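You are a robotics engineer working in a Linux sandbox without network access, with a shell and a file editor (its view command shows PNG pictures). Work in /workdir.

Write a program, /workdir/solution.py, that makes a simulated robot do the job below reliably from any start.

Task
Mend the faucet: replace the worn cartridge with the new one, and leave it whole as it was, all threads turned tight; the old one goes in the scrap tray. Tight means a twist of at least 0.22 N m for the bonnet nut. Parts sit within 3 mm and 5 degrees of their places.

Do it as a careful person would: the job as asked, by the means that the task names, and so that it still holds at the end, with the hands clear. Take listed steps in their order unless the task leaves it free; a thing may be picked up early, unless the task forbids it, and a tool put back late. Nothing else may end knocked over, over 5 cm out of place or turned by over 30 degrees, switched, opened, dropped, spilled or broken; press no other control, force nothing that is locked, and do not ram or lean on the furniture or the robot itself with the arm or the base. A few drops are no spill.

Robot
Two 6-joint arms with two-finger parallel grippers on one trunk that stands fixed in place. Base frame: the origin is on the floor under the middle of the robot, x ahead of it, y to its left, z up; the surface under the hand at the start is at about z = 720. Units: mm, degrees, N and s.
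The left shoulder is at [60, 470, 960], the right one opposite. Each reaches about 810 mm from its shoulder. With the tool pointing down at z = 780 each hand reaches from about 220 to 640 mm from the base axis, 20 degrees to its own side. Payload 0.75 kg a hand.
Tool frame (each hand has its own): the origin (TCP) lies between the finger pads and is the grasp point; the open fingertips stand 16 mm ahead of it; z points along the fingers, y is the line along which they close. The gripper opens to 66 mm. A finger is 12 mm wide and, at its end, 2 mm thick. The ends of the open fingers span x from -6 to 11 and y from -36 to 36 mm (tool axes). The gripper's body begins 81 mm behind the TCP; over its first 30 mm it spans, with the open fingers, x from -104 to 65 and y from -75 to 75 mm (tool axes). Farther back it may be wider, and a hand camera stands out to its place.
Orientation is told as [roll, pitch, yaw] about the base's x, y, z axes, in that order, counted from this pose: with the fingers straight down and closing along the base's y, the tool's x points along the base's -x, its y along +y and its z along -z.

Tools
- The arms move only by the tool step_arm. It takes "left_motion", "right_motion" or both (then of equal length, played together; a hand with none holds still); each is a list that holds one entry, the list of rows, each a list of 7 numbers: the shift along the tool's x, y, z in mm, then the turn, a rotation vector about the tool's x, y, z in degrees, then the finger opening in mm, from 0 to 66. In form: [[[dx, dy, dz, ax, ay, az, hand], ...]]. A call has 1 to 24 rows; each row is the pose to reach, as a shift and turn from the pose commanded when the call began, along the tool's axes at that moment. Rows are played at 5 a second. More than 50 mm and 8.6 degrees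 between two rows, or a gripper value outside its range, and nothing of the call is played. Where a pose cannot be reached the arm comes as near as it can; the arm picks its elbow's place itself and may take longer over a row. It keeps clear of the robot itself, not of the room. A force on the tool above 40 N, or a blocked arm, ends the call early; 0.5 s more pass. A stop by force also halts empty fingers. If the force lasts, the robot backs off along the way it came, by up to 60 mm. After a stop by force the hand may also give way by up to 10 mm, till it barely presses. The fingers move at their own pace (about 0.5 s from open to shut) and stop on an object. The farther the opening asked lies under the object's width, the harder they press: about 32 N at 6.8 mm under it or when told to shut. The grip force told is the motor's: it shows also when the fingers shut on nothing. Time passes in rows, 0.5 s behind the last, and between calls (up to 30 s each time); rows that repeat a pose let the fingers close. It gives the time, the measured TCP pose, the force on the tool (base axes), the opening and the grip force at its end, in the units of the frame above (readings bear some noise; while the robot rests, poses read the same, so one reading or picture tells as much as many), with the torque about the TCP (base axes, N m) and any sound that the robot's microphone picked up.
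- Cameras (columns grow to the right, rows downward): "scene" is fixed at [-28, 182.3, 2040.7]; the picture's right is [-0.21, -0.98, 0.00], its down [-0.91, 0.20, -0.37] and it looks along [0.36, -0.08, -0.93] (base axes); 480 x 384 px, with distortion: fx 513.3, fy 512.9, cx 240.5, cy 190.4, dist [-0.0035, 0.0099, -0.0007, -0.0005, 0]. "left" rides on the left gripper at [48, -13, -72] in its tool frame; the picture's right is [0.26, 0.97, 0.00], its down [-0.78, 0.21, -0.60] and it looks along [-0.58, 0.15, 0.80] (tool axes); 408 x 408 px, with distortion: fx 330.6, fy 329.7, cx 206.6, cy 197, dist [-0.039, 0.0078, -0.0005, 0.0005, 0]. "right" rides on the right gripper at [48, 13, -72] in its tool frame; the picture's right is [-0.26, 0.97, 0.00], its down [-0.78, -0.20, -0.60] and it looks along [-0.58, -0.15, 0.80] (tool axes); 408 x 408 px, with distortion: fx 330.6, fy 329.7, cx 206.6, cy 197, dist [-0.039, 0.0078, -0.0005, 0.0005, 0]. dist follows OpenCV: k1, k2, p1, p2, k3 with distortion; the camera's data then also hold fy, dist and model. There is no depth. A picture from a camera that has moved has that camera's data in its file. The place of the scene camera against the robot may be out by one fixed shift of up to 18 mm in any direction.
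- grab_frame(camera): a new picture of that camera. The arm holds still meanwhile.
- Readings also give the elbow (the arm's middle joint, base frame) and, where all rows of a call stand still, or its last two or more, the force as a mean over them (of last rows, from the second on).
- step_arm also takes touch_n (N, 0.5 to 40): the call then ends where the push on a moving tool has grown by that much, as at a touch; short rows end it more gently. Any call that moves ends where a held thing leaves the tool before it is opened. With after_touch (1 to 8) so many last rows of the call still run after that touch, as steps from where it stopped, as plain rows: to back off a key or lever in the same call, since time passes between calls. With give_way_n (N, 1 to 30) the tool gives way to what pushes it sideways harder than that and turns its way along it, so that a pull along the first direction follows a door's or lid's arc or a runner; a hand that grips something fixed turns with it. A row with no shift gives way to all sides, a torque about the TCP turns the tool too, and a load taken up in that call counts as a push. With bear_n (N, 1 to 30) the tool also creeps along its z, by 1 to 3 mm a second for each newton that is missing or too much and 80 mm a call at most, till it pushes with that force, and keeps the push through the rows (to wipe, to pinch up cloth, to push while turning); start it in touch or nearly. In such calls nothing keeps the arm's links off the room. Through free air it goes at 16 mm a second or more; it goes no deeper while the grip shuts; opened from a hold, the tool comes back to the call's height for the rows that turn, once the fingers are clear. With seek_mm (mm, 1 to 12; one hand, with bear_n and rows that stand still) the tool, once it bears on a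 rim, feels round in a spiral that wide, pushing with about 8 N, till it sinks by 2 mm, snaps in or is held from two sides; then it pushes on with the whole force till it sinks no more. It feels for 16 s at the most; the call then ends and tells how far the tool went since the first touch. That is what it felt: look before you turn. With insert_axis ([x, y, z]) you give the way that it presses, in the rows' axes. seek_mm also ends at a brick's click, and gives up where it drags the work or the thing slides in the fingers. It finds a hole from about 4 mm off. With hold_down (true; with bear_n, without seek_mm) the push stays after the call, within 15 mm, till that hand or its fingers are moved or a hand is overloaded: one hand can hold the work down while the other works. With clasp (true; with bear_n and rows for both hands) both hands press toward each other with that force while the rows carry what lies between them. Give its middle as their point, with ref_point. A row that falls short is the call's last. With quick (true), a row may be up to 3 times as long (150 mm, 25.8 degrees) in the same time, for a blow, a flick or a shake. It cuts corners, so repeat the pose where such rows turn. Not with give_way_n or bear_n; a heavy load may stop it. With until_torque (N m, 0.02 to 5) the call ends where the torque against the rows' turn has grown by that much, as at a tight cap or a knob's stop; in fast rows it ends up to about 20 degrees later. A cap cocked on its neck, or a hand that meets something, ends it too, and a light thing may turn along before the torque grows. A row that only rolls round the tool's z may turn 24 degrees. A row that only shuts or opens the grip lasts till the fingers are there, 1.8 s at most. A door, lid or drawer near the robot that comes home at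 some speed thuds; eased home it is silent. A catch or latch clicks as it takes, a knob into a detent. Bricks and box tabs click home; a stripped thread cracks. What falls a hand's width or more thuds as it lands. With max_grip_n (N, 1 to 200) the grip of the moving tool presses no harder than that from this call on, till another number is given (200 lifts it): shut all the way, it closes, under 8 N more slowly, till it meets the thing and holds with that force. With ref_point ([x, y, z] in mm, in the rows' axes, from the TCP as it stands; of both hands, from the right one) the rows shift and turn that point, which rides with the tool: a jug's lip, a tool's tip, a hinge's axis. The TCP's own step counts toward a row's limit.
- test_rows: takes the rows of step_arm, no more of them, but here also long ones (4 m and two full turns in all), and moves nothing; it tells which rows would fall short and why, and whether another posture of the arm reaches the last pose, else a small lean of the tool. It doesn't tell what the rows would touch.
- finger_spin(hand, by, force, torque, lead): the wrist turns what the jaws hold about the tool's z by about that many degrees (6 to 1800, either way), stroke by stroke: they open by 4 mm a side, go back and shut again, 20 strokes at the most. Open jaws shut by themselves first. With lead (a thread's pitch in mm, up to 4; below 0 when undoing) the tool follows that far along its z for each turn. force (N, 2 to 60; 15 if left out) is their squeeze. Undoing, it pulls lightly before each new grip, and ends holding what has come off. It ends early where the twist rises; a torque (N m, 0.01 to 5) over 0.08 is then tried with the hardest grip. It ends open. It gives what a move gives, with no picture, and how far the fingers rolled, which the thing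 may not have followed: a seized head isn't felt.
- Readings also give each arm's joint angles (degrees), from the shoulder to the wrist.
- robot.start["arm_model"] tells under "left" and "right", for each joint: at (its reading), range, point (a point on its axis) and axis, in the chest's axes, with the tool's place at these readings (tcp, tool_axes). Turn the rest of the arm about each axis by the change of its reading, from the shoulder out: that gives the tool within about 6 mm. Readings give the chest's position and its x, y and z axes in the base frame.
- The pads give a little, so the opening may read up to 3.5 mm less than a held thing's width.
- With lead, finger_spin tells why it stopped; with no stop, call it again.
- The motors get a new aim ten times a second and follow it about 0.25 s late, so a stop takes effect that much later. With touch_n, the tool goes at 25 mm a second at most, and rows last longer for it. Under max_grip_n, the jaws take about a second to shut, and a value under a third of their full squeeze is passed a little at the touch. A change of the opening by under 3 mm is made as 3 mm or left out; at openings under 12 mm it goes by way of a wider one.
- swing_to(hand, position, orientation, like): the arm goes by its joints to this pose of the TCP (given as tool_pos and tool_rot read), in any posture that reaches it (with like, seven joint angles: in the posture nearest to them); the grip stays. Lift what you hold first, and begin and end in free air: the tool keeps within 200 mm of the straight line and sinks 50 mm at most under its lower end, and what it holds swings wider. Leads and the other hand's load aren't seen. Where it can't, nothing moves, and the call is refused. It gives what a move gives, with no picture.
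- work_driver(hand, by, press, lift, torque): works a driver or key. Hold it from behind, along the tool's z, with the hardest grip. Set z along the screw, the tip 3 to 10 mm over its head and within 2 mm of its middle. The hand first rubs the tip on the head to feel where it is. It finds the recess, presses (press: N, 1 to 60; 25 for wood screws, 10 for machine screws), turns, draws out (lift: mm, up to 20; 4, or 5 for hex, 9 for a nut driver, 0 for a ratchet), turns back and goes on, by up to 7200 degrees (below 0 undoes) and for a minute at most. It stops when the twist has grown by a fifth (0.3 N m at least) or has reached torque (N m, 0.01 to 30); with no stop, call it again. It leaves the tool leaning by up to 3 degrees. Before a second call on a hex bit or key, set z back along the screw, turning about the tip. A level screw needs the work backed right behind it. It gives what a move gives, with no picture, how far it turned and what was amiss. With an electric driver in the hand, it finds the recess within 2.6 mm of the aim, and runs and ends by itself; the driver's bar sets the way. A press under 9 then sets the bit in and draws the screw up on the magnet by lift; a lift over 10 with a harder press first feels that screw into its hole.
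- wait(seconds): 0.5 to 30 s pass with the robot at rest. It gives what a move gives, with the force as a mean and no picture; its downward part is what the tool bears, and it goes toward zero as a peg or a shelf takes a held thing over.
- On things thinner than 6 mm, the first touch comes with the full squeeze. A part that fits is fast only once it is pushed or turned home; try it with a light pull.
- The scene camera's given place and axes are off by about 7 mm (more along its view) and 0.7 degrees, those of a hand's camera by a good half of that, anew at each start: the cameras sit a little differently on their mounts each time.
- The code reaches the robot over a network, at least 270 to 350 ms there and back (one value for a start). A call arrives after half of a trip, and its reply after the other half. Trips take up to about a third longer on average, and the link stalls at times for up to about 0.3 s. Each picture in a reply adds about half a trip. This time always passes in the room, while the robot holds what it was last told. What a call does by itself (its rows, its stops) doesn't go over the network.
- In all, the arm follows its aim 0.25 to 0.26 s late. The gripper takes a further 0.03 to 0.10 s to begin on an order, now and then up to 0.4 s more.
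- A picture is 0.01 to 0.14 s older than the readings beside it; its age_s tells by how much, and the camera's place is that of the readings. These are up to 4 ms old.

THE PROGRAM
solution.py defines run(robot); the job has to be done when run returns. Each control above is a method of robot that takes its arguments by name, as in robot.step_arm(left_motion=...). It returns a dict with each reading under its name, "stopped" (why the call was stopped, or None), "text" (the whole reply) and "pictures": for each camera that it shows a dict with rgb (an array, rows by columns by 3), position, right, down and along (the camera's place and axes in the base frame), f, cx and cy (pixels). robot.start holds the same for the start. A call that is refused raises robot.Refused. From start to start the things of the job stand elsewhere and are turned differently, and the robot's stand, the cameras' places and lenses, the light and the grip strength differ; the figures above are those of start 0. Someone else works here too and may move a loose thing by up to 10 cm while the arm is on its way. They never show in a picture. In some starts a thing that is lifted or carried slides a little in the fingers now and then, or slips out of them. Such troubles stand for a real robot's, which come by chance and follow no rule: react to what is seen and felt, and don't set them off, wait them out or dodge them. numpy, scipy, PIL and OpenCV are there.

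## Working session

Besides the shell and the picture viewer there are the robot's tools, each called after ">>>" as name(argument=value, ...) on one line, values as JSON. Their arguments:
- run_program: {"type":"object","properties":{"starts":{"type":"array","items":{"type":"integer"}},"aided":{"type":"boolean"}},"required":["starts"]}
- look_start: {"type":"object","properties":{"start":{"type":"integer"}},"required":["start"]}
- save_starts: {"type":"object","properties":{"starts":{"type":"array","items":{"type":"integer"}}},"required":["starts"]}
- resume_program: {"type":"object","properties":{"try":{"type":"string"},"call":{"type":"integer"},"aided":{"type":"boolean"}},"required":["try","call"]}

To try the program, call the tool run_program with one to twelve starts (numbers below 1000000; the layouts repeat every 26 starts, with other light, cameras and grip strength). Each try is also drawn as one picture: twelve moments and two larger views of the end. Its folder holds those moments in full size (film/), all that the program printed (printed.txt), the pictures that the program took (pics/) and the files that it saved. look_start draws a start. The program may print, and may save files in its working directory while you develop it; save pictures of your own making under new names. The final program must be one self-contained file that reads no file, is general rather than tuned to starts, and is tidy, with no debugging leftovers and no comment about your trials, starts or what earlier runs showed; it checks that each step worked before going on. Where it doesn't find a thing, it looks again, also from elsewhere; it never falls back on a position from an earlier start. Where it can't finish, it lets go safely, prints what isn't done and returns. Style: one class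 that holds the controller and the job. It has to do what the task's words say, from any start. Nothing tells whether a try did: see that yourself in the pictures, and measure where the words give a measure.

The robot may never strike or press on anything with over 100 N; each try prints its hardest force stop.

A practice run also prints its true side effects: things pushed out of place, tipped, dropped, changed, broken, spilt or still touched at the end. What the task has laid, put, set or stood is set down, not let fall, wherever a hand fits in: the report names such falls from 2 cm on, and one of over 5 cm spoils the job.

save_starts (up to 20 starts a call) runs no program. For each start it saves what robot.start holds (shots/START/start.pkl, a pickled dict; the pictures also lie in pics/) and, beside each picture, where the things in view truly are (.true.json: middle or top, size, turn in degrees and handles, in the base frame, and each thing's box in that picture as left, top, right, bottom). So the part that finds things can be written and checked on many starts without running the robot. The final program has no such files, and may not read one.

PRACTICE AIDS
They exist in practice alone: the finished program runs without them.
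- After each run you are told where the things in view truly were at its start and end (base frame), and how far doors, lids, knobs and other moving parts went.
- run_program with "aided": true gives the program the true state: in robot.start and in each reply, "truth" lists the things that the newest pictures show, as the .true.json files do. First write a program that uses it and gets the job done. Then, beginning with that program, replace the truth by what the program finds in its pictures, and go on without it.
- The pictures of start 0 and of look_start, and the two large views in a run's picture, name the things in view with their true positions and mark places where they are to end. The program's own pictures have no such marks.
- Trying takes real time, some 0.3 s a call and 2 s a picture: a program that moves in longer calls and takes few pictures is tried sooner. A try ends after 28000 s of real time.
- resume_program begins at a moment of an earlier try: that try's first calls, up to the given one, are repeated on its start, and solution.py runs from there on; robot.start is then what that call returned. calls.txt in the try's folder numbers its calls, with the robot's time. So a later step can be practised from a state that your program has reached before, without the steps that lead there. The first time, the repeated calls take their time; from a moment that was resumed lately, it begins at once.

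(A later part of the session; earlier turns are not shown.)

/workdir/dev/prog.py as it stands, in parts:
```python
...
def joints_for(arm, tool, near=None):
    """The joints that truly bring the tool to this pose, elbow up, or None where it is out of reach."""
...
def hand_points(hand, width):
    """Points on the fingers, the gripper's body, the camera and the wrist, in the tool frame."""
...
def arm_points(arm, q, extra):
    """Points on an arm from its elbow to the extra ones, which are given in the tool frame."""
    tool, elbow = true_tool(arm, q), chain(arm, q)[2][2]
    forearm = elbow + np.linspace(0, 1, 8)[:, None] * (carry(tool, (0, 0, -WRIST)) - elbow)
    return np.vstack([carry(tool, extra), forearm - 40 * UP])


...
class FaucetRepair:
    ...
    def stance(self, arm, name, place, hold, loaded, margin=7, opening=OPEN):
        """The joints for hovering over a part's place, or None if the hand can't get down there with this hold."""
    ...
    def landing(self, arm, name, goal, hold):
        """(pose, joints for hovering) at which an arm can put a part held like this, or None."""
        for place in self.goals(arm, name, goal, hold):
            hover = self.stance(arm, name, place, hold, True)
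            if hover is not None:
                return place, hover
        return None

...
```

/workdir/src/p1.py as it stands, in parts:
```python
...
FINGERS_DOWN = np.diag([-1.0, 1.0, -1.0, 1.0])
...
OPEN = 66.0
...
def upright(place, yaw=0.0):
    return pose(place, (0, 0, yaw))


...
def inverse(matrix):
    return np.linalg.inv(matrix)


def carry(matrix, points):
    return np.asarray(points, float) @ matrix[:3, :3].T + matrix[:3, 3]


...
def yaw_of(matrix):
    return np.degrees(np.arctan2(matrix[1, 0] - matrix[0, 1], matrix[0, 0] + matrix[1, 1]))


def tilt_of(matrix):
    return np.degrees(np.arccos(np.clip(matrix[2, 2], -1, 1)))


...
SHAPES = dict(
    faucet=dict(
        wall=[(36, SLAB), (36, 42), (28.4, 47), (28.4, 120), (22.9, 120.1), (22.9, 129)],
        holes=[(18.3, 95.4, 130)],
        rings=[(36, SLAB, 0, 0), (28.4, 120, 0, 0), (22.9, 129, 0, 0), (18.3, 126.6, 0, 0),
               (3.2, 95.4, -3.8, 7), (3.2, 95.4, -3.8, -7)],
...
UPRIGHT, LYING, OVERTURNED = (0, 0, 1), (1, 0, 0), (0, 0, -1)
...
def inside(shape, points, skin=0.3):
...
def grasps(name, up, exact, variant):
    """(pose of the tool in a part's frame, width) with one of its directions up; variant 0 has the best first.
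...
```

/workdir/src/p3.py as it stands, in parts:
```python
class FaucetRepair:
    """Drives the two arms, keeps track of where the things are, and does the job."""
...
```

```bash
cd /workdir; cat src/p5.py; cat dev/x4.py dev/x7.py
```

```text
    # ------------------------------------------------------------ handling

    def resight(self, arm, name):
        """Add a look at the faucet from where the arm is to its calibration, and see how its top part sits."""
        view = self.look(arm, fingers=True)
        if self.gauge(view, name) < 3 and self.sight_faucet(arm, view) is not None:
            self.calibrate(arm, arm is self.main)

    def reach(self, arm, tool, back=UP):
        """Bring the hand straight to a pose, from above or from another side."""
        for stop, within in ((pose(22 * back) @ tool, 2), (tool, 1)):
            self.glide(arm, stop)
            self.settle(arm, stop, within)

    def rise(self, arm, height):
        """Take the hand straight up, as far as the arm's length and the spout allow."""
        for way in range(height, 0, -5):
            tool = raised(true_tool(arm), way)
            q = joints_for(arm, tool, arm.q)
            if q is not None and (tool[2, 3] - way > TABLE + RIM or self.clear(arm, [q], 4, but=[*PARTS, "tray"])):
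                self.glide(arm, tool)
                return

    def approach(self, name, goal):
        """Hover over a part with the arm and turn of the hand that suit its goal, wherever it is by now."""
        for _ in range(6):
            way = self.plan(name, goal)
            self.travel(way.arm, way.hover)
            expected = self.places[name]
            if name in self.fitted:
                self.resight(way.arm, name)
            else:
                self.find(way.arm, name)
            seen = turned_like(name, self.places[name], expected)
            if norm(between(expected, seen)) < 6 and abs(way.arm.q - way.hover).max() < 3:
                way.tool = seen @ inverse(expected) @ way.tool
                return way
        raise RuntimeError("the %s does not stay where it is seen" % NAMES[name])

    def pick(self, name, goal):
        """Take a part off the faucet or the table. Gives the arm and where it is to put the part."""
        way = self.approach(name, goal)
        arm, tool, height = way.arm, way.tool, self.places[name][2, 3]
        arm.opening = way.opening
        self.reach(arm, tool)
        if name == "nut" and name in self.fitted:
            self.unscrew(arm, tool)
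        else:
            self.grip(arm, name, tool, way.width)
        if name in self.fitted:
            off = raised(tool, self.seat(name)[2, 3] - height + PARTS[name]["entry"] + 4)
            if not self.draw(arm, off[2, 3] - true_tool(arm)[2, 3], 1 if name == "nut" else 6):
                raise RuntimeError("the %s does not come off" % NAMES[name])
            self.fitted.remove(name)
            self.glide(arm, raised(off, headroom(name) - PARTS[name]["entry"] - 4))
        else:
            self.rise(arm, 60 if height > TABLE + 80 else 30)
        before = arm.hold
        self.check_hold(arm)
        sunk = (true_tool(arm) @ (before - arm.hold))[2, 3]
        if sunk > 4:
            self.rise(arm, int(sunk) + 4)
        return arm, way.goal

    def hand_over(self, giver):
        """Pass the held part to the other hand, which takes it the right way up. Gives that arm."""
        name, taker = giver.held, self.partner(giver)
        meeting = self.meeting(giver, name, giver.hold)
        if meeting is None:
            raise RuntimeError("the other hand can't take the %s as it is held" % NAMES[name])
        giving, taking, grasp, width = meeting
        self.travel(giver, giving)
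        self.check_hold(giver)
        self.travel(taker, taking)
        expected = true_tool(giver) @ giver.hold
        fit = find_part(self.look(taker), name, expected, (5, 5, 5, 3, 3, PARTS[name]["vague"]), 35, ())
        if fit is None:
            raise RuntimeError("the %s is not seen in the other hand" % NAMES[name])
        self.places[name], tool = fit["pose"], turned_like(name, fit["pose"], expected) @ grasp
        try:
            self.reach(taker, tool, -tool[:3, 2])
            self.grip(taker, name, tool, width)
        finally:
            idle = giver if taker.held else taker
            self.let_go(idle)
            self.glide(idle, true_tool(idle) @ pose(-70 * UP))
        return taker

    def hover_for(self, arm, goal):
        """Carry the held part to above its goal and check the hold. Gives the pose that the part is to have."""
        for _ in range(3):
            landing = self.landing(arm, arm.held, goal, arm.hold)
            if landing is None:
                raise RuntimeError("the %s can't be put in place as it is held" % NAMES[arm.held])
            hold = arm.hold
            self.travel(arm, landing[1])
            self.check_hold(arm)
            if norm(between(hold, arm.hold)) < 6:
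                break
        return landing[0]

    def set_down(self, arm, place, doubt=8):
        """Lower the held part, the last bit by feel, till it rests at a place; let go and draw back."""
        tool = place @ inverse(arm.hold)
        self.glide(arm, raised(tool, doubt))
        self.bear(arm, raised(tool, -20), 3)
        self.let_go(arm)
        self.rise(arm, 50)

    def put(self, arm, goal):
        """Set the held part down on the table or in the tray, and see that it is there."""
        name, place = arm.held, self.hover_for(arm, goal)
        if goal == "tray":
            self.find(arm, "tray")
            place = self.hover_for(arm, goal)
        self.set_down(arm, place)
        self.find(arm, name)

    def enter(self, arm, place):
        """Feel for the opening with light pecks, each a little to another side. Gives the tool's pose at the seat."""
        entry = PARTS[arm.held]["entry"]
        for ring, angle in [(0, 0)] + [(ring, angle) for ring in (1.2, 2.4) for angle in (0, 120, 240, 60, 180, 300)]:
            tool = pose(carry(upright((0, 0, 0), angle), (ring, 0, 0))) @ place @ inverse(arm.hold)
            self.glide(arm, raised(tool, entry + 5))
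            self.settle(arm, raised(tool, entry + 5), 0.6)
            if self.bear(arm, raised(tool, entry - 8), 4) < 3.5:
                return tool
            self.glide(arm, raised(tool, entry + 8))
            self.check_hold(arm)
        raise RuntimeError("the %s does not find its way in" % NAMES[arm.held])

    def press_home(self, arm, name):
        """Press on a part of the faucet with the fingertips."""
        height, opening = PARTS[name]["top"]
        tool = upright(self.seat(name)[:3, 3] + (height + 16) * UP, yaw_of(true_tool(arm) @ FINGERS_DOWN)) @ FINGERS_DOWN
        over = raised(tool, self.places[name][2, 3] - self.seat(name)[2, 3] + 7)
        self.glide(arm, raised(over, 12))
        self.set_jaws(arm, opening)
        self.glide(arm, over)
        self.settle(arm, over, 0.8)
        self.bear(arm, raised(tool, -5), 30)
        self.rise(arm, 25)
        self.set_jaws(arm, OPEN)

    def fit(self, arm):
        """Put the held part on its seat in the faucet, and see that it sits there."""
        name, snaps, place = arm.held, self.snaps, self.hover_for(arm, "faucet")
        tool = self.enter(arm, place)
        self.fitted.append(name)
        self.places[name] = place
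        self.bear(arm, raised(tool, -3 if name == "new" else -8), 3 if name == "nut" else 24)
        self.let_go(arm)
        if name == "nut":
            self.tighten(arm, upright(place[:3, 3] + NUT_GRIP, yaw_of(tool @ FINGERS_DOWN)) @ FINGERS_DOWN)
        self.rise(arm, 45)
        for presses in range(3):
            if presses:
                self.press_home(arm, name)
            if self.gauge(self.look(arm), name) < 2.5 and (presses or self.snaps > snaps or name not in SNAPPING):
                return
            if name == "nut":
                break
        raise RuntimeError("the %s does not go home" % NAMES[name])

    # ------------------------------------------------------------ the nut

    def sweep(self, arm, tool):
        """How far the hand can roll from a pose round the nut, back and clockwise."""
        q, ends = joints_for(arm, tool, arm.q), []
        for way in (-1, 1):
            angle, step = 0, np.eye(6)[5] * np.sign(arm.axes[5] @ arm.home[:3, 2])
            while abs((q + step * (angle + 10 * way))[5]) < 160 and self.clear(
                    arm, [q + step * (angle + 10 * way)], 10, but=("faucet", *self.fitted)):
                angle += 10 * way
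            ends.append(angle)
        return ends

    def regrip(self, arm, tool, angle):
        """Let go of the nut, roll the open hand to an angle, and take the nut again."""
        if arm.held:
            self.let_go(arm)
        rolled = tool @ pose(turn=angle * UP)
        q = joints_for(arm, tool, arm.q if abs(between(true_tool(arm), tool)[5]) < 90 else None)
        self.roll(arm, (q[5] - arm.q[5]) * np.sign(arm.axes[5] @ arm.home[:3, 2]) + angle, 20)
        self.settle(arm, rolled, 1)
        self.grip(arm, "nut", rolled, NUT_WIDTH)

    def unscrew(self, arm, tool):
        """Turn the nut back stroke by stroke till it is off its thread; end holding it."""
        tool = raised(tool, 1)
        back, forth = self.sweep(arm, tool)
        for _ in range(0, 1260, min(forth - back, 330)):
            self.regrip(arm, tool, forth)
            self.roll(arm, -min(forth - back, 330), 14)
        self.regrip(arm, tool, 0)

    def nip_up(self, arm):
        """Turn the nut on by small steps while it resists. Tells whether it is tight by then."""
        readings = []
        for _ in range(16):
            self.roll(arm, 1.5, 2)
            readings.append(arm.twist)
            if min(readings[-2:]) > TIGHT or (len(readings) > 3 and max(readings[-3:]) < 0.17):
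                break
        return min(readings[-2:]) > TIGHT

    def tighten(self, arm, tool):
        """Turn the nut down stroke by stroke till it is tight."""
        tool = raised(tool, 1)
        back, forth = self.sweep(arm, tool)
        turned = 0
        while turned < 2200:
            self.regrip(arm, tool, back)
            start = arm.q[5]
            while (stroke := min(forth - back - 15 - abs(arm.q[5] - start), 70)) > 10 and turned < 2200:
                before = arm.q[5]
                free = self.roll(arm, stroke, 7 if turned < 700 else 3, until_torque=0.14) and arm.twist < 0.2
                if not free and self.nip_up(arm):
                    self.let_go(arm)
                    return
                turned += max(abs(arm.q[5] - before), 20)
        raise RuntimeError("the bonnet nut does not come tight")

    # ------------------------------------------------------------ the job

    def free_hands(self):
        """After a mishap: set down what a hand still carries, open the hands and draw them back."""
        for arm in self.arms:
            if arm.held and arm.held not in self.fitted:
                self.rise(arm, 25)
                with suppress(RuntimeError):
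                    self.check_hold(arm)
                landings = (self.landing(arm, arm.held, goal, arm.hold) for goal in ("table", "aside"))
                place, hover = next(filter(None, landings), (None, None))
                if place is None:
                    raise RuntimeError("there is no place to set the %s down" % NAMES[arm.held])
                self.travel(arm, hover)
                self.set_down(arm, place, 28)
            elif true_tool(arm)[2, 3] < TABLE + 220 or arm.opening < OPEN:
                self.let_go(arm)
                self.rise(arm, 45)

    def laid(self, name, goal):
        """Whether a part lies in the tray, or stands on the table, as the goal asks."""
        place = self.places[name]
        in_tray = (abs(middle_of(name, inverse(self.places["tray"]) @ place) - 25 * UP) < (52, 37, 25)).all()
        standing = tilt_of(place) < 1 and place[2, 3] < TABLE + 22
        return goal == ("tray" if in_tray else "table" if standing else None)

    def bring(self, name, goal):
        """Move a part toward its goal. Tells whether it is there, and not just on the table for a new grip."""
        if self.laid(name, goal):
            return True
        arm, step = self.pick(name, goal)
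        if step == "faucet":
            self.fit(arm)
        elif step == "hand":
            self.put(self.hand_over(arm), "table")
        else:
            self.put(arm, step)
        return step == "faucet" or self.laid(name, goal)

    def persist(self, step, *arguments):
        """Repeat a step till it tells that it is done. After a mishap the hands are freed, then the grip is varied."""
        mishaps, upset = 0, False
        for _ in range(10):
            self.variant = max(0, mishaps - 1)
            try:
                if upset:
                    self.free_hands()
                upset = False
                if not all(self.seek(name) for name in list(self.lost)):
                    return False
                if step(*arguments):
                    return True
            except Exception as mishap:
                print("Mishap:", mishap)
                mishaps, upset = mishaps + 1, True
        return False

    def withdraw(self):
        self.free_hands()
        for arm in self.arms:
            self.park(arm)
        return True

    def work(self):
        steps = list(STEPS)
        if self.persist(self.survey):
            while steps and self.persist(self.bring, *steps[0]):
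                steps.pop(0)
        for name, goal in steps:
            print("Not done: the %s is not brought to the %s." % (NAMES[name], goal))
        if not self.persist(self.withdraw):
            print("Not done: the hands are not clear.")
        elif not steps:
            print("The faucet is mended, and the worn cartridge is in the scrap tray.")


def run(robot):
    FaucetRepair(robot).work()
exec(open('/workdir/dev/hy.py').read())
def run(robot):
    import builtins
    out=open('trace.txt','w'); P=builtins.print
    def pr(*a,**k):
        k.pop('file',None); P(*a,file=out,flush=True,**k); s=str(a[0]) if a else ''
        if s.startswith(('Mishap','Not done','The faucet','JUMP','Trace')): P('[%d]'%globals().get('SPY',SimpleNamespace(n=0)).n,*[str(x)[:150] for x in a])
    globals()['print']=pr
    J,r,resumed=begin(robot); globals()['SPY']=r; r.arms=J.arms
    trace(J,r,'bear draw grip check_hold sight gauge plan enter sweep nip_up press_home free_hands identify seek hand_over'.split()); record(J,r)
    persist=J.persist; bring=J.bring; J.done=getattr(J,'done',0); skip=[J.done]
    def b(*a):
        save(J,r,a)
        try: return bring(*a)
        except (RuntimeError,robot.Refused): raise
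        except Exception: pr('Trace',traceback.format_exc()[-150:]); P(traceback.format_exc(),file=out); raise
    def p(step,*a):
        if resumed and step==J.survey: return True
        if a and skip[0]: skip[0]-=1; return True
        o=persist(step,*a); J.done+=bool(a); return o
    J.persist=p; J.bring=b
    J.work()
    pickle.dump(r.log,open('log.pkl','wb')); pickle.dump(r.views,open('views.pkl','wb'))
exec(open('/workdir/dev/hy.py').read())
def run(robot):
    import builtins
    out=open('trace.txt','w'); P=builtins.print
    def pr(*a,**k):
        k.pop('file',None); P(*a,file=out,flush=True,**k); s=str(a[0]) if a else ''
        if s.startswith(('Mishap','Not done','The faucet','JUMP','Trace')): P('[%d]'%globals().get('SPY',SimpleNamespace(n=0)).n,*[str(x)[:150] for x in a])
    globals()['print']=pr
    J,r,resumed=begin(robot); globals()['SPY']=r; r.arms=J.arms
    trace(J,r,'bear draw grip check_hold sight gauge plan enter sweep nip_up press_home free_hands identify seek hand_over'.split()); record(J,r)
    rng=np.random.default_rng(int(abs(robot.start['left_tool_pos'][0])*10+abs(robot.start['right_tool_pos'][1])*1000)); J.dropped=getattr(J,'dropped',set()); plan_drop=[None]
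    hover_for=J.hover_for; follow=J.follow
    def hf(arm,goal):
        if J.done not in J.dropped and not resumed:
            J.dropped.add(J.done)
            if rng.random()<(0.25,0.5,0.6,0.6,0.6,0.6,0.6,0.5)[J.done]: plan_drop[0]=[true_tool(arm)[:3,3],rng.uniform(15,130)]
        try: return hover_for(arm,goal)
        finally: plan_drop[0]=None
    def fo(arm,path):
        if plan_drop[0] and arm.held:
            far=[norm(true_tool(arm,q)[:3,3]-plan_drop[0][0])>plan_drop[0][1] for q in path]
            if any(far):
                plan_drop[0]=None; follow(arm,path[:far.index(True)+1]); P('[%d] DROP'%r.n,arm.held,np.int32(true_tool(arm)[:3,3])); pr('DROP')
                J.set_jaws(arm,OPEN); J.set_jaws(arm,0)
        return follow(arm,path)
    J.hover_for=hf; J.follow=fo
    seek=J.seek
    def sk(name):
        save(J,r,'seek'); o=seek(name); t=r.truth[name]; P('[%d] seek'%r.n,name,o,np.int32(t['centre']),t['tilt'],o and '%.0f'%tilt_of(J.places[name])); return o
    J.seek=sk
    persist=J.persist; bring=J.bring; J.done=getattr(J,'done',0); skip=[J.done]
    def b(*a):
        save(J,r,a)
        try: return bring(*a)
        except (RuntimeError,robot.Refused): raise
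        except Exception: pr('Trace',traceback.format_exc()[-150:]); P(traceback.format_exc(),file=out); raise
    def p(step,*a):
        if resumed and step==J.survey: return True
        if a and skip[0]: skip[0]-=1; return True
        o=persist(step,*a); J.done+=bool(a); return o
    J.persist=p; J.bring=b
    J.work()
    pickle.dump(r.log,open('log.pkl','wb')); pickle.dump(r.views,open('views.pkl','wb'))
```

```bash
cd /workdir; cat dev/hy.py; ls runs | tail -12; grep -n "===\|Mishap\|DROP\|plan\|seek" runs/036_start31/trace.txt | cut -c1-200 | tail -50
```

```text
exec(open('/workdir/dev/hx.py').read())
import os,copy,traceback
def trace(J,r,names,verbose=()):
    def wrap(k):
        f=getattr(J,k)
        def g(*a,**kw):
            n0=r.n; t0=time.process_time(); arm=next((x for x in a if isinstance(x,SimpleNamespace)),None)
            try: o=f(*a,**kw)
            except RuntimeError as e:
                print('%4d-%d %s RAISES %s'%(n0,r.n,k,e)); raise
            s=''
            if k=='bear': s='most %.0f left %.1f'%(a[2],o)+' off %s'%gap_to(a[1],true_tool(arm))
            if k=='settle': s='off %s'%gap_to(a[1],true_tool(arm))
            if k in('grip',): s='w %.1f hold %s'%(arm.width,between(FINGERS_DOWN,arm.hold))
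            if k=='check_hold': s='w %.1f hold %s'%(arm.width,between(FINGERS_DOWN,arm.hold))+cmp(r,arm.held,true_tool(arm)@arm.hold)
            if k=='sight': s='%s %s'%(a[1],o)+cmp(r,a[1],J.places[a[1]])
            if k=='calibrate': s='%s n=%d F %s %.1f'%(arm.error,len(arm.sightings),J.places['faucet'][:2,3],yaw_of(J.places['faucet']))
            if k=='sight_faucet': s='none' if o is None else str(gap_to(raised(J.places['faucet'],RIM),o))
            if k=='roll': s='%.0f %s q6 %.1f twist %.2f'%(a[1],o,arm.q[5],arm.twist)
            if k=='plan': s='%s %s tool %s tilt %.0f -> %s'%(a,o.arm.hand,o.tool[:3,3],tilt_of(o.tool@FINGERS_DOWN),o.goal if isinstance(o.goal,str) else np.array(o.goal))
            if k=='nip_up': s='%s twist %.2f'%(o,arm.twist)
            if k in('sweep',): s=str(o)
            if k=='gauge': s='%s %.1f'%(a[1],o)+cmp(r,a[1],J.places[a[1]])
            if k=='draw': s='%.0f %s'%(a[1],o)
            if k=='identify': s='%s at %s score %.2f'%(a[0],a[1],o[0])+(cmp(r,a[0],o[1],5) if o[1] is not None else '')
            if k=='seek': s='%s %s %s'%(a[0],o,J.fitted)
            if k=='travel': s=str(true_tool(arm)[:3,3])
            print('%4d-%d t%.0f %s %s %s'%(n0,r.n,r.t,k,arm.hand[0] if arm else '',s))
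            return o
        setattr(J,k,g)
    for k in names: wrap(k)
MID=dict(lever=(30.5,0,19),dome=(0,0,16),nut=(0,0,11.2),worn=(1.45,0,38.3),new=(1.45,0,38.3),tray=(0,0,14))
def cmp(r,name,place,age=0):
    t=r.truth.get(name)
    if not t or r.when.get(name)<r.n-age: return ''
    return ' | est-true %s yaw %.0f/%.0f tilt %.0f/%.0f'%(carry(place,MID[name])-t['centre'],yaw_of(place),wrapped(t['yaw']-90),tilt_of(place),t['tilt'])
def save(J,r,tag):
    d={k:v for k,v in J.__dict__.items() if k!='robot' and not callable(v)}
    pickle.dump(d,open('state%d.pkl'%r.n,'wb')); print('=== state',r.n,tag)
def begin(robot):
    if len(robot.start.get('pictures',{}))==3:
        r=Spy(robot); return FaucetRepair(r),r,False
    tr,n=open('/workdir/dev/resume.txt').read().split()
    r=Spy(robot,int(n)); J=FaucetRepair.__new__(FaucetRepair); J.__dict__.update(pickle.load(open('/workdir/runs/%s/state%s.pkl'%(tr,n),'rb'))); J.robot=r; J.variant=0
    return J,r,True
def shot(J,r,name):
    J.look(J.main); t=r.truth.get(name); print('   TRUTH',name,t and (t['centre'],t['yaw'],t['tilt'],t['foot_top_z']),r.when.get(name)==r.n)

def record(J,r):
    J_look=J.look; r.views=[]
    def look(arm,fingers=False):
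        v=J_look(arm,fingers); import inspect
        pic={k:x for k,x in r.last['pictures'][arm.hand].items() if k!='rgb'}
        r.views.append(dict(n=r.n,pic=pic,camera=v['camera'],tool=true_tool(arm),width=arm.width,hand=arm.hand,held=arm.held,hold=arm.hold,places=dict(J.places),fitted=list(J.fitted),
            caller=[f.function for f in inspect.stack(0)[1:6] if f.function!='g'],truth={k:t for k,t in r.truth.items() if r.when[k]==r.n}))
        return v
    J.look=look
035_start23
035_start24
035_start25
035_start26
035_start27
035_start28
035_start29
035_start30
036_start31
036_start32
036_start33
036_start34
1:=== state 27 ('lever', 'table')
2:  27-27 t78 plan  ('lever', 'table') right tool [414.66 -50.85 894.00] tilt 0 -> table
11:=== state 61 ('dome', 'table')
12:  61-61 t138 plan  ('dome', 'table') right tool [414.63 -51.18 865.00] tilt 0 -> table
21:=== state 93 ('nut', 'table')
22:  93-93 t192 plan  ('nut', 'table') right tool [414.51 -51.31 862.00] tilt 0 -> table
37:=== state 154 ('worn', 'tray')
38: 154-154 t324 plan  ('worn', 'tray') right tool [414.57 -51.33 883.50] tilt 0 -> tray
43:DROP
45:Mishap: the worn cartridge has slipped out of the fingers
47:=== state 179 seek
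63: 179-216 t462 seek  worn True []
64:=== state 216 ('worn', 'tray')
65: 216-216 t462 plan  ('worn', 'tray') right tool [ 453.88 -204.54  788.47] tilt 0 -> tray
67: 220-220 t473 plan  ('worn', 'tray') right tool [ 453.64 -205.25  787.31] tilt 0 -> tray
76:=== state 248 ('new', 'faucet')
77: 248-248 t518 plan  ('new', 'faucet') right tool [ 388.28 -179.25  788.84] tilt 0 -> faucet
79: 252-252 t527 plan  ('new', 'faucet') right tool [ 388.15 -179.08  788.22] tilt 0 -> faucet
88:=== state 296 ('nut', 'faucet')
89: 296-296 t597 plan  ('nut', 'faucet') right tool [ 565.65 -351.13  739.53] tilt 0 -> faucet
105:=== state 363 ('dome', 'faucet')
106: 363-363 plan RAISES neither arm can bring the dome to the faucet
107:Mishap: neither arm can bring the dome to the faucet
109:=== state 365 ('dome', 'faucet')
110: 365-365 plan RAISES neither arm can bring the dome to the faucet
111:Mishap: neither arm can bring the dome to the faucet
113:=== state 365 ('dome', 'faucet')
114: 365-365 plan RAISES neither arm can bring the dome to the faucet
115:Mishap: neither arm can bring the dome to the faucet
117:=== state 365 ('dome', 'faucet')
118: 365-365 plan RAISES neither arm can bring the dome to the faucet
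119:Mishap: neither arm can bring the dome to the faucet
121:=== state 365 ('dome', 'faucet')
122: 365-365 plan RAISES neither arm can bring the dome to the faucet
123:Mishap: neither arm can bring the dome to the faucet
125:=== state 365 ('dome', 'faucet')
126: 365-365 plan RAISES neither arm can bring the dome to the faucet
127:Mishap: neither arm can bring the dome to the faucet
129:=== state 365 ('dome', 'faucet')
130: 365-365 plan RAISES neither arm can bring the dome to the faucet
131:Mishap: neither arm can bring the dome to the faucet
133:=== state 365 ('dome', 'faucet')
134: 365-365 plan RAISES neither arm can bring the dome to the faucet
135:Mishap: neither arm can bring the dome to the faucet
137:=== state 365 ('dome', 'faucet')
138: 365-365 plan RAISES neither arm can bring the dome to the faucet
139:Mishap: neither arm can bring the dome to the faucet
141:=== state 365 ('dome', 'faucet')
142: 365-365 plan RAISES neither arm can bring the dome to the faucet
143:Mishap: neither arm can bring the dome to the faucet
```

```bash
cd /workdir; cat dev/d11.py dev/tp.py dev/vw.py dev/sv.py dev/lg.py
```

```text
from ds import *
S=pickle.load(open('/workdir/dev/scenes.pkl','rb')); L=pickle.load(open('/workdir/dev/lost.pkl','rb'))
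class R: pass
import os,copy
cache='/tmp/fits%s.pkl'%sys.argv[1]; C=pickle.load(open(cache,'rb')) if os.path.exists(cache) else {}
for s in S[int(sys.argv[1])::2]:
    name=s['name']; t=s['truth'][name]; run='035_start'+s['run'][-2:]
    if t['tilt']<5 or t['centre'][2]<700: continue
    vs=[v for v in L if v['run']==run and v['lost']==name]
    r=R(); r.start=s['start']; J=FaucetRepair(r)
    for a,b in zip(J.arms,s['arms']): a.error=b.error; a.q=J.berth(a)
    J.places=dict(s['places']); J.fitted=list(s['fitted']); J.main=min(J.arms,key=lambda a:norm(a.shoulder-J.places['faucet'][:3,3]))
    tt=s['truth']['tray']; 
    if (run,name) not in C:
        if vs:
            V=[remake(v) for v in vs[:2]]; G=likeliest(V[0],name,lying_poses(name,(*t['centre'][:2],720)),J.blockers())
            C[run,name]=max((borne_out(V,name,g,[720],J.blockers()) for g in G),key=lambda f:f[0])
        else: C[run,name]=(0,upright((*t['centre'][:2],720),t['yaw'])@resting(name,attitude(name,pose(turn=(t['tilt'],0,0)) if name=='lever' else pose(turn=(0,-t['tilt'],0)))))
        pickle.dump(C,open(cache,'wb'))
    sc,p=C[run,name]; J.places[name]=settled(name,p); off=middle_of(name,p)-t['centre']
    J.places['tray']=upright((*(tt['centre'][:2]+off[:2]),720),tt['yaw']); t0=time.time(); out=[]
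    try:
      for k in range(3):
        w=J.plan(name,'table'); arm=w.arm; hold=inverse(w.tool)@J.places[name]
        out.append('%s %s w%d tilt%d (%.0fs)'%(arm.hand,w.goal,w.width,tilt_of(w.tool@FINGERS_DOWN),time.time()-t0))
        J.route(arm,w.hover); arm.q=w.hover; arm.held,arm.hold=name,hold
        if w.goal=='hand':
            g,tk,grasp,width=J.meeting(arm,name,hold); J.route(arm,g); arm.q=g; o=J.partner(arm)
            cs=J.route(o,tk); path=[q for a,b in zip(cs,cs[1:]) for leg in paced(o,a,b,.5) for q in leg]
            mine=np.vstack([arm_points(arm,g,hand_points(arm.hand,width)),body_of(name,true_tool(arm)@hold)])
            d=[cdist(mine,arm_points(o,q,hand_points(o.hand,OPEN))).min() for q in path]
            room=cdist(hand_sweep(arm.hand,inverse(hold),10),hand_sweep(o.hand,grasp,width)).min()
            out.append('at %s q %s %s gap %.0f/%.0f room %.0f'%(np.int32(true_tool(arm)[:3,3]),np.int32(g),np.int32(tk),min(d),d[-1],room)); break
        place,h2=J.landing(arm,name,w.goal,hold); J.route(arm,h2); out.append('land tilt %d'%tilt_of(place@inverse(hold)@FINGERS_DOWN)); arm.held=None; J.places[name]=settled(name,place)
        if w.goal=='table': break
    except RuntimeError as e: out.append('FAIL '+str(e))
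    print(run[9:],name,t['tilt'],'%.2f'%sc,'%.0fs'%(time.time()-t0),*out,flush=True)
# offline planning test on all layouts
from ds import *
class R: pass
for s in (map(int,sys.argv[1:]) if len(sys.argv)>1 else range(26)):
    d=data(s); r=R(); r.start=d.st; J=FaucetRepair(r)
    for a,b in zip(J.arms,d.arms): a.error=b.error; a.q=J.berth(a)
    J.put_faucet(d.faucet); J.main=min(J.arms,key=lambda a:norm(a.shoulder-d.faucet[:3,3]))
    v=make_view(d.scene,camera_pose(d.scene)); J.places['leaflet']=leaflet_guess(v,d.faucet)[1]
    J.places['tray']=upright((*d.truth['tray']['centre'][:2],720),d.truth['tray']['yaw'])
    t=d.truth['new']; J.places['new']=upright((*t['centre'][:2],720),t['yaw']+90)
    out=[]; t0=time.time()
    try:
      for name,goal in [("lever","table"),("dome","table"),("nut","table"),("worn","tray"),("new","faucet"),("nut","faucet"),("dome","faucet"),("lever","faucet")]:
        for k in range(4):
            w=J.plan(name,goal); arm,tool,hover,target=w.arm,w.tool,w.hover,w.goal; hold=inverse(tool)@J.places[name]
            place,h2=J.landing(arm,name,target,hold)
            arm.q=hover
            if name in J.fitted: J.fitted.remove(name)
            arm.held,arm.hold=name,hold
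            cs=J.route(arm,h2); up=true_tool(arm,cs[2])[2,3]-max(true_tool(arm,cs[0])[2,3],true_tool(arm,cs[-1])[2,3]); out.append('+%d'%up); arm.held=None; arm.q=h2
            J.places[name]=place
            if target=='faucet': J.fitted.append(name)
            out.append('%s/%s%s%s'%(name,arm.hand[0],'' if tilt_of(tool@FINGERS_DOWN)<1 else '~%d'%round(tilt_of(tool@FINGERS_DOWN)),'' if target=='faucet' else np.int32(carry(inverse(d.faucet),place[:3,3])[:2])))
            if target==goal: break
    except RuntimeError as e: out.append('FAIL '+str(e))
    print(s,'%.1fs'%(time.time()-t0),*out,flush=True)
# sheet of the hand views between two call numbers: vw.py run start a b
from ds import *
run=glob.glob('/workdir/runs/%03d_start%s'%(int(sys.argv[1]),sys.argv[2]))[0]; a,b=map(int,sys.argv[3:5])
def views(run):
    V=pickle.load(open(run+'/views.pkl','rb')); P=[c for c in loadpics(run) if not c['name'].endswith('scene')]
    for v in V:
        c=min(P,key=lambda c:norm(np.array(c['position'])-v['pic']['position'])+abs(c.get('age_s',0)-v['pic'].get('age_s',0))); v['rgb']=c['rgb']
    return V
V=[v for v in views(run) if a<=v['n']<=b]
sheet([v['rgb'] for v in V],'/workdir/dev/s.png',4,0.8 if len(V)>4 else 1,['%d %s'%(v['n'],v['caller'][0]) for v in V])
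# slides of held parts in the fingers
from ds import *
KEY=dict(lever='lever',dome='dome',nut='nut',worn='worn',new='new c')
for run in sorted(sum([glob.glob('/workdir/runs/%03d_*'%int(a)) for a in sys.argv[1:]],[])):
    L=pickle.load(open(run+'/log.pkl','rb')); prev={}; out=[]
    for n,k,kw,o in L:
        if k=='grab_frame': continue
        for h in HANDS:
            T=read_tool(o,h); near=None
            if o[h+'_finger_force']>15:
                c=[(norm(np.array(t['centre'])-T[:3,3]),t) for t in o.get('truth',[]) if 'centre' in t and 'tray' not in t['name'] and 'leaf' not in t['name']]
                if h in prev: c=[x for x in c if x[1]['name']==prev[h][0]]
                else:
                    w=o[h+'_width']; nm='cartridge' if w<15 else 'lever' if w<46 else 'nut' if w<52.5 else 'dome'
                    c=[x for x in c if nm in x[1]['name']]
                if c:
                    t=min(c,key=lambda x:x[0])[1]; loc=carry(inverse(T),t['centre'])
                    if h in prev and norm(loc-prev[h][1])>3.5 and (loc-prev[h][1])[2]>2.5: out.append('%d %s %s w%.0f tilt%d'%(n,t['name'][:8],np.int32(np.round(loc-prev[h][1])),o[h+'_width'],t['tilt']))
                    prev[h]=(t['name'],loc)
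            else: prev.pop(h,None)
    print(run[14:],'; '.join(out))
import sys,glob,pickle,numpy as np
np.set_printoptions(precision=1,suppress=True,linewidth=220,floatmode='fixed',sign=' ')
run=[r for r in glob.glob('/workdir/runs/%03d_*'%int(sys.argv[1])) if len(sys.argv)<5 or r.endswith('start'+sys.argv[4])][0]
a,b=int(sys.argv[2]),int(sys.argv[3])
for n,k,kw,o in pickle.load(open(run+'/log.pkl','rb')):
    if a<=n<=b and k!='grab_frame':
        h=kw.get('hand') or ('left' if 'left_motion' in kw else 'right')
        m=kw.get(h+'_motion'); 
        print(n,'t%.1f'%o['t'],k[:5],h[0],(len(m[0]),np.array(m[0][-1])) if m else '','p',np.array(o[h+'_tool_pos']),'r',np.array(o[h+'_tool_rot']),'F',np.array(o[h+'_ft_force']),'Mz %.2f'%o[h+'_moment'][2],'w',o[h+'_width'],(o['stopped'] or '')[:50])
```

```bash
cd /workdir; cat dev/ds.py | head -60; cat > dev/st.py <<'EOF'
from ds import *
def load(run,n):
    J=FaucetRepair.__new__(FaucetRepair); J.__dict__.update(pickle.load(open('/workdir/runs/%s/state%d.pkl'%(run,n),'rb'))); J.variant=0; return J
EOF
cat > /tmp/a.py <<'EOF'
from st import *
J=load('036_start31',363)
for k,p in J.places.items(): print(k,p[:3,3],'%.0f %.1f'%(yaw_of(p),tilt_of(p)))
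print(J.fitted,J.main.hand)
name='dome'; start=J.places[name]
start=upright(start[:3,3], yaw_of(J.places["faucet"]))
for grasp,w in grasps(name,UPRIGHT,True,0):
    hold=inverse(grasp); arm=J.main; tool=start@grasp
    q=joints_for(arm,tool)
    print(yaw_of(tool@FINGERS_DOWN),q, J.stance(arm,name,start,hold,False,7,OPEN) is not None, J.landing(arm,name,'faucet',hold) is not None)
    if q is not None:
        pts=arm_points(arm,q,hand_points(arm.hand,OPEN))
        print('   ',[k for k,p in J.places.items() if k!=name and inside(SHAPES[k],carry(inverse(p),pts),-7-SHAPES[k].get('berth',0)).any()], (carry(tool,hand_points(arm.hand,OPEN))[:,2]).min())
EOF
cd dev; PYTHONPATH=. python /tmp/a.py
```

```text
import sys; sys.path[:0]=['/workdir/dev']
from prog import *; import pickle,glob,time
from vz import sheet,loadpics
np.set_printoptions(precision=2,suppress=True,linewidth=220,floatmode='fixed',sign=' ')
def data(s):
    run=glob.glob(f'/workdir/runs/0{18 if s<4 else 19 if s<15 else 20}_start{s}')[0]
    st,views,truth,arms,places=pickle.load(open(run+'/log.pkl','rb'))
    c=[c for c in loadpics(run,'scene') if not c['name'].startswith('000')][0]
    t=truth['lever']; yaw=t['yaw']-90; F=np.array(t['centre'][:2])-30.5*np.array([np.cos(np.radians(yaw)),np.sin(np.radians(yaw))])
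    return SimpleNamespace(st=st,views=views,truth=truth,arms=arms,places=places,scene=c,faucet=upright((*F,720),yaw))
def overlay(im,view,group,place,col=(0,255,0),s=1):
    p,_=seen_edges(view,group,place,()); 
    for u in project(view,carry(place,p)): cv2.circle(im,tuple(np.int32(((u+.5)*s-.5)*16)),8,col,-1,cv2.LINE_AA,4)
def views(run):
    V=pickle.load(open(run+'/views.pkl','rb')); P=[c for c in loadpics(run) if not c['name'].endswith('scene')]
    for v in V:
        c=min(P,key=lambda c:norm(np.array(c['position'])-v['pic']['position'])+abs(c.get('age_s',0)-v['pic'].get('age_s',0))); v['rgb']=c['rgb']; v['run']=run.split('/')[-1]
    return V
def remake(v):
    w=make_view(dict(v['pic'],rgb=v['rgb']),v['camera']); mask_fingers(w,v['tool'],v['width']); return wTraceback (most recent call last):
  File "/tmp/a.py", line 1, in <module>
    from st import *
  File "/workdir/dev/st.py", line 1, in <module>
    from ds import *
  File "/workdir/dev/ds.py", line 2, in <module>
    from prog import *; import pickle,glob,time
    ^^^^^^^^^^^^^^^^^^
  File "/workdir/dev/prog.py", line 10, in <module>
    import cv2
ModuleNotFoundError: No module named 'cv2'
```

```bash
cd /workdir/dev; echo $PYTHONPATH; which python; PYTHONPATH=.:$PYTHONPATH python /tmp/a.py
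```

```text
/bin/python
table [   0.00    0.00  720.00] 0 0.0
trunk [ 0.00  0.00  0.00] 0 0.0
faucet [414.59 -51.37 720.00] 180 0.0
nut [414.59 -51.37 841.00] -175 0.0
dome [ 374.87 -107.90  720.56] -0 0.0
lever [ 492.62 -223.62  719.36] -151 0.0
leaflet [686.83 -94.19 720.00] 10 61.3
tray [ 401.82 -337.45  720.94] 90 0.0
new [414.59 -51.37 814.50] 180 0.0
worn [ 403.75 -337.46  723.19] -160 0.0
['new', 'nut'] right
-0.15744687300452662 [ 48.98  42.90  86.84   0.50  47.71  48.74] False True
    ['faucet', 'nut', 'new'] 729.5556858209184
-20.157446873004524 [ 48.98  42.90  86.84   0.51  47.70  68.74] False True
    ['faucet', 'nut', 'new'] 729.5556858209184
19.842553126995472 [ 48.98  42.90  86.84   0.48  47.72  28.76] False True
    ['faucet', 'nut', 'new'] 729.5556858209184
-40.157446873004524 [ 48.97  42.90  86.85   0.51  47.68  88.73] False True
    ['faucet', 'nut', 'new'] 729.5556858209184
39.842553126995476 [ 48.98  42.90  86.84   0.46  47.73   8.77] False True
    ['faucet', 'nut', 'new'] 729.5556858209184
-60.15744687300452 [  48.97   42.90   86.85    0.51   47.67  108.73] False True
    ['faucet', 'nut', 'new'] 729.5556858209184
59.84255312699546 [ 48.98  42.90  86.85   0.44  47.73 -11.22] False True
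    ['faucet', 'nut', 'new'] 729.5556858209184
-80.15744687300453 [  48.97   42.90   86.85    0.50   47.65  128.74] False True
    ['faucet', 'nut', 'new'] 729.5556858209184
79.84255312699547 [ 48.98  42.90  86.85   0.42  47.72 -31.20] False True
    ['faucet', 'nut', 'new'] 729.5556858209184
-100.15744687300453 [  48.97   42.90   86.86    0.48   47.64  148.75] False True
    ['faucet', 'nut', 'new'] 729.5556858209184
99.84255312699547 [ 48.98  42.90  86.86   0.40  47.71 -51.19] False True
    ['faucet', 'nut', 'new'] 729.5556858209184
-120.15744687300453 None False True
119.84255312699544 [ 48.98  42.90  86.86   0.39  47.69 -71.19] False True
    ['faucet', 'nut', 'new'] 729.5556858209184
-140.15744687300452 None False True
139.84255312699548 [ 48.98  42.89  86.86   0.39  47.67 -91.19] False True
    ['faucet', 'nut', 'new'] 729.5556858209184
-160.15744687300452 [  48.98   42.89   86.87    0.42   47.63 -151.21] False True
    ['faucet', 'nut', 'new'] 729.5556858209184
159.84255312699548 [  48.98   42.89   86.87    0.39   47.66 -111.19] False True
    ['faucet', 'nut', 'new'] 729.5556858209184
179.84255312699548 [  48.98   42.89   86.87    0.40   47.64 -131.20] False True
    ['faucet', 'nut', 'new'] 729.5556858209184
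```

```bash
cd /workdir/dev; sed -n 11,21p ../runs/036_start31/trace.txt | cut -c1-220; sed -n 43,64p ../runs/036_start31/trace.txt | cut -c1-220; export PYTHONPATH=.:$PYTHONPATH; python vw.py 36 31 180 216
```

```text
=== state 61 ('dome', 'table')
  61-61 t138 plan  ('dome', 'table') right tool [414.63 -51.18 865.00] tilt 0 -> table
  65-65 t147 gauge  dome -0.2 | est-true [-5.37 -1.18  0.00] yaw 180/-180 tilt 0/0
  67-68 t154 grip r w 55.9 hold [  -0.43   -0.00  -24.96    0.01    0.12 -179.95]
   >> 71 step_arm None ['heard: pop']
  68-75 t163 draw r 17 True
  76-77 t165 check_hold r w 55.9 hold [ -0.51   0.23 -24.84  -0.45  -0.45 179.87] | est-true [-5.85 -1.45 -0.60] yaw 180/-180 tilt 0/0
  80-81 t174 check_hold r w 55.9 hold [ -0.46   0.16 -24.88  -0.57  -0.19 179.86] | est-true [-5.95  0.38 -0.13] yaw -134/-133 tilt 0/0
  82-90 t187 bear r most 3 left 18.6 off [ 0.64  1.00 18.72  0.33 -0.23  0.14]
  92-93 t192 sight r dome True | est-true [-5.73 -0.05  0.22] yaw -133/-133 tilt 0/0
=== state 93 ('nut', 'table')
DROP
   >> 176 step_arm None ['heard: thud']
Mishap: the worn cartridge has slipped out of the fingers
 177-179 t366 free_hands  
=== state 179 seek
 181-183 t376 identify  worn at [ 518.00 -184.00  720.00] score 0.18 | est-true [ 32.34 -16.33 -19.98] yaw 36/-171 tilt 10/0
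 183-185 t380 identify  worn at [ 422.00 -276.00  720.00] score 0.22 | est-true [ -8.31 -41.08   2.48] yaw 118/-171 tilt 86/0
 185-187 t384 identify  worn at [ 518.00 -252.00  720.00] score 0.20 | est-true [ 35.11 -25.57 -14.91] yaw 12/-171 tilt 8/0
 187-189 t389 identify  worn at [ 326.00 -264.00  720.00] score 0.24 | est-true [-139.26  -22.45   -7.27] yaw 98/-171 tilt 77/0
 189-191 t393 identify  worn at [434.00 -56.00 720.00] score 0.08 | est-true [-13.47 166.69  65.16] yaw 16/-171 tilt 11/0
 191-195 t405 identify  worn at [414.59 -51.37 849.00] score 0.45 | est-true [-47.54 142.56 116.80] yaw -168/-171 tilt 30/0
 195-197 t412 identify  worn at [382.00 -52.00 720.00] score 0.38 | est-true [-62.36 156.34  45.91] yaw 55/-171 tilt 7/0
 197-201 t427 identify  worn at [ 514.00   28.00  720.00] score 0.32 | est-true [ 27.38 208.89 -23.48] yaw 152/-171 tilt 74/0
 201-207 t447 identify  worn at [ 470.00 -228.00  720.00] score 0.72 | est-true [-5.26  1.05 -1.23] yaw 100/-171 tilt 0/0
 207-208 t447 sight r dome True | est-true [ 53.87  92.10   0.56] yaw -0/-133 tilt 0/0
 208-209 t447 sight r lever True | est-true [-5.94  0.38 -0.64] yaw -151/-151 tilt 0/0
 209-210 t447 sight r tray False | est-true [  0.00 -16.00   0.00] yaw 90/-180 tilt 0/0
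 212-213 t458 sight r tray True | est-true [-3.21 -1.77 -4.79] yaw 90/-180 tilt 0/0
 213-214 t458 sight r new False | est-true [ -3.55 -15.00   0.30] yaw 0/58 tilt 0/0
 215-216 t462 sight r new True | est-true [-7.96 -1.51  0.14] yaw 149/58 tilt 0/0
 179-216 t462 seek  worn True []
=== state 216 ('worn', 'tray')
```

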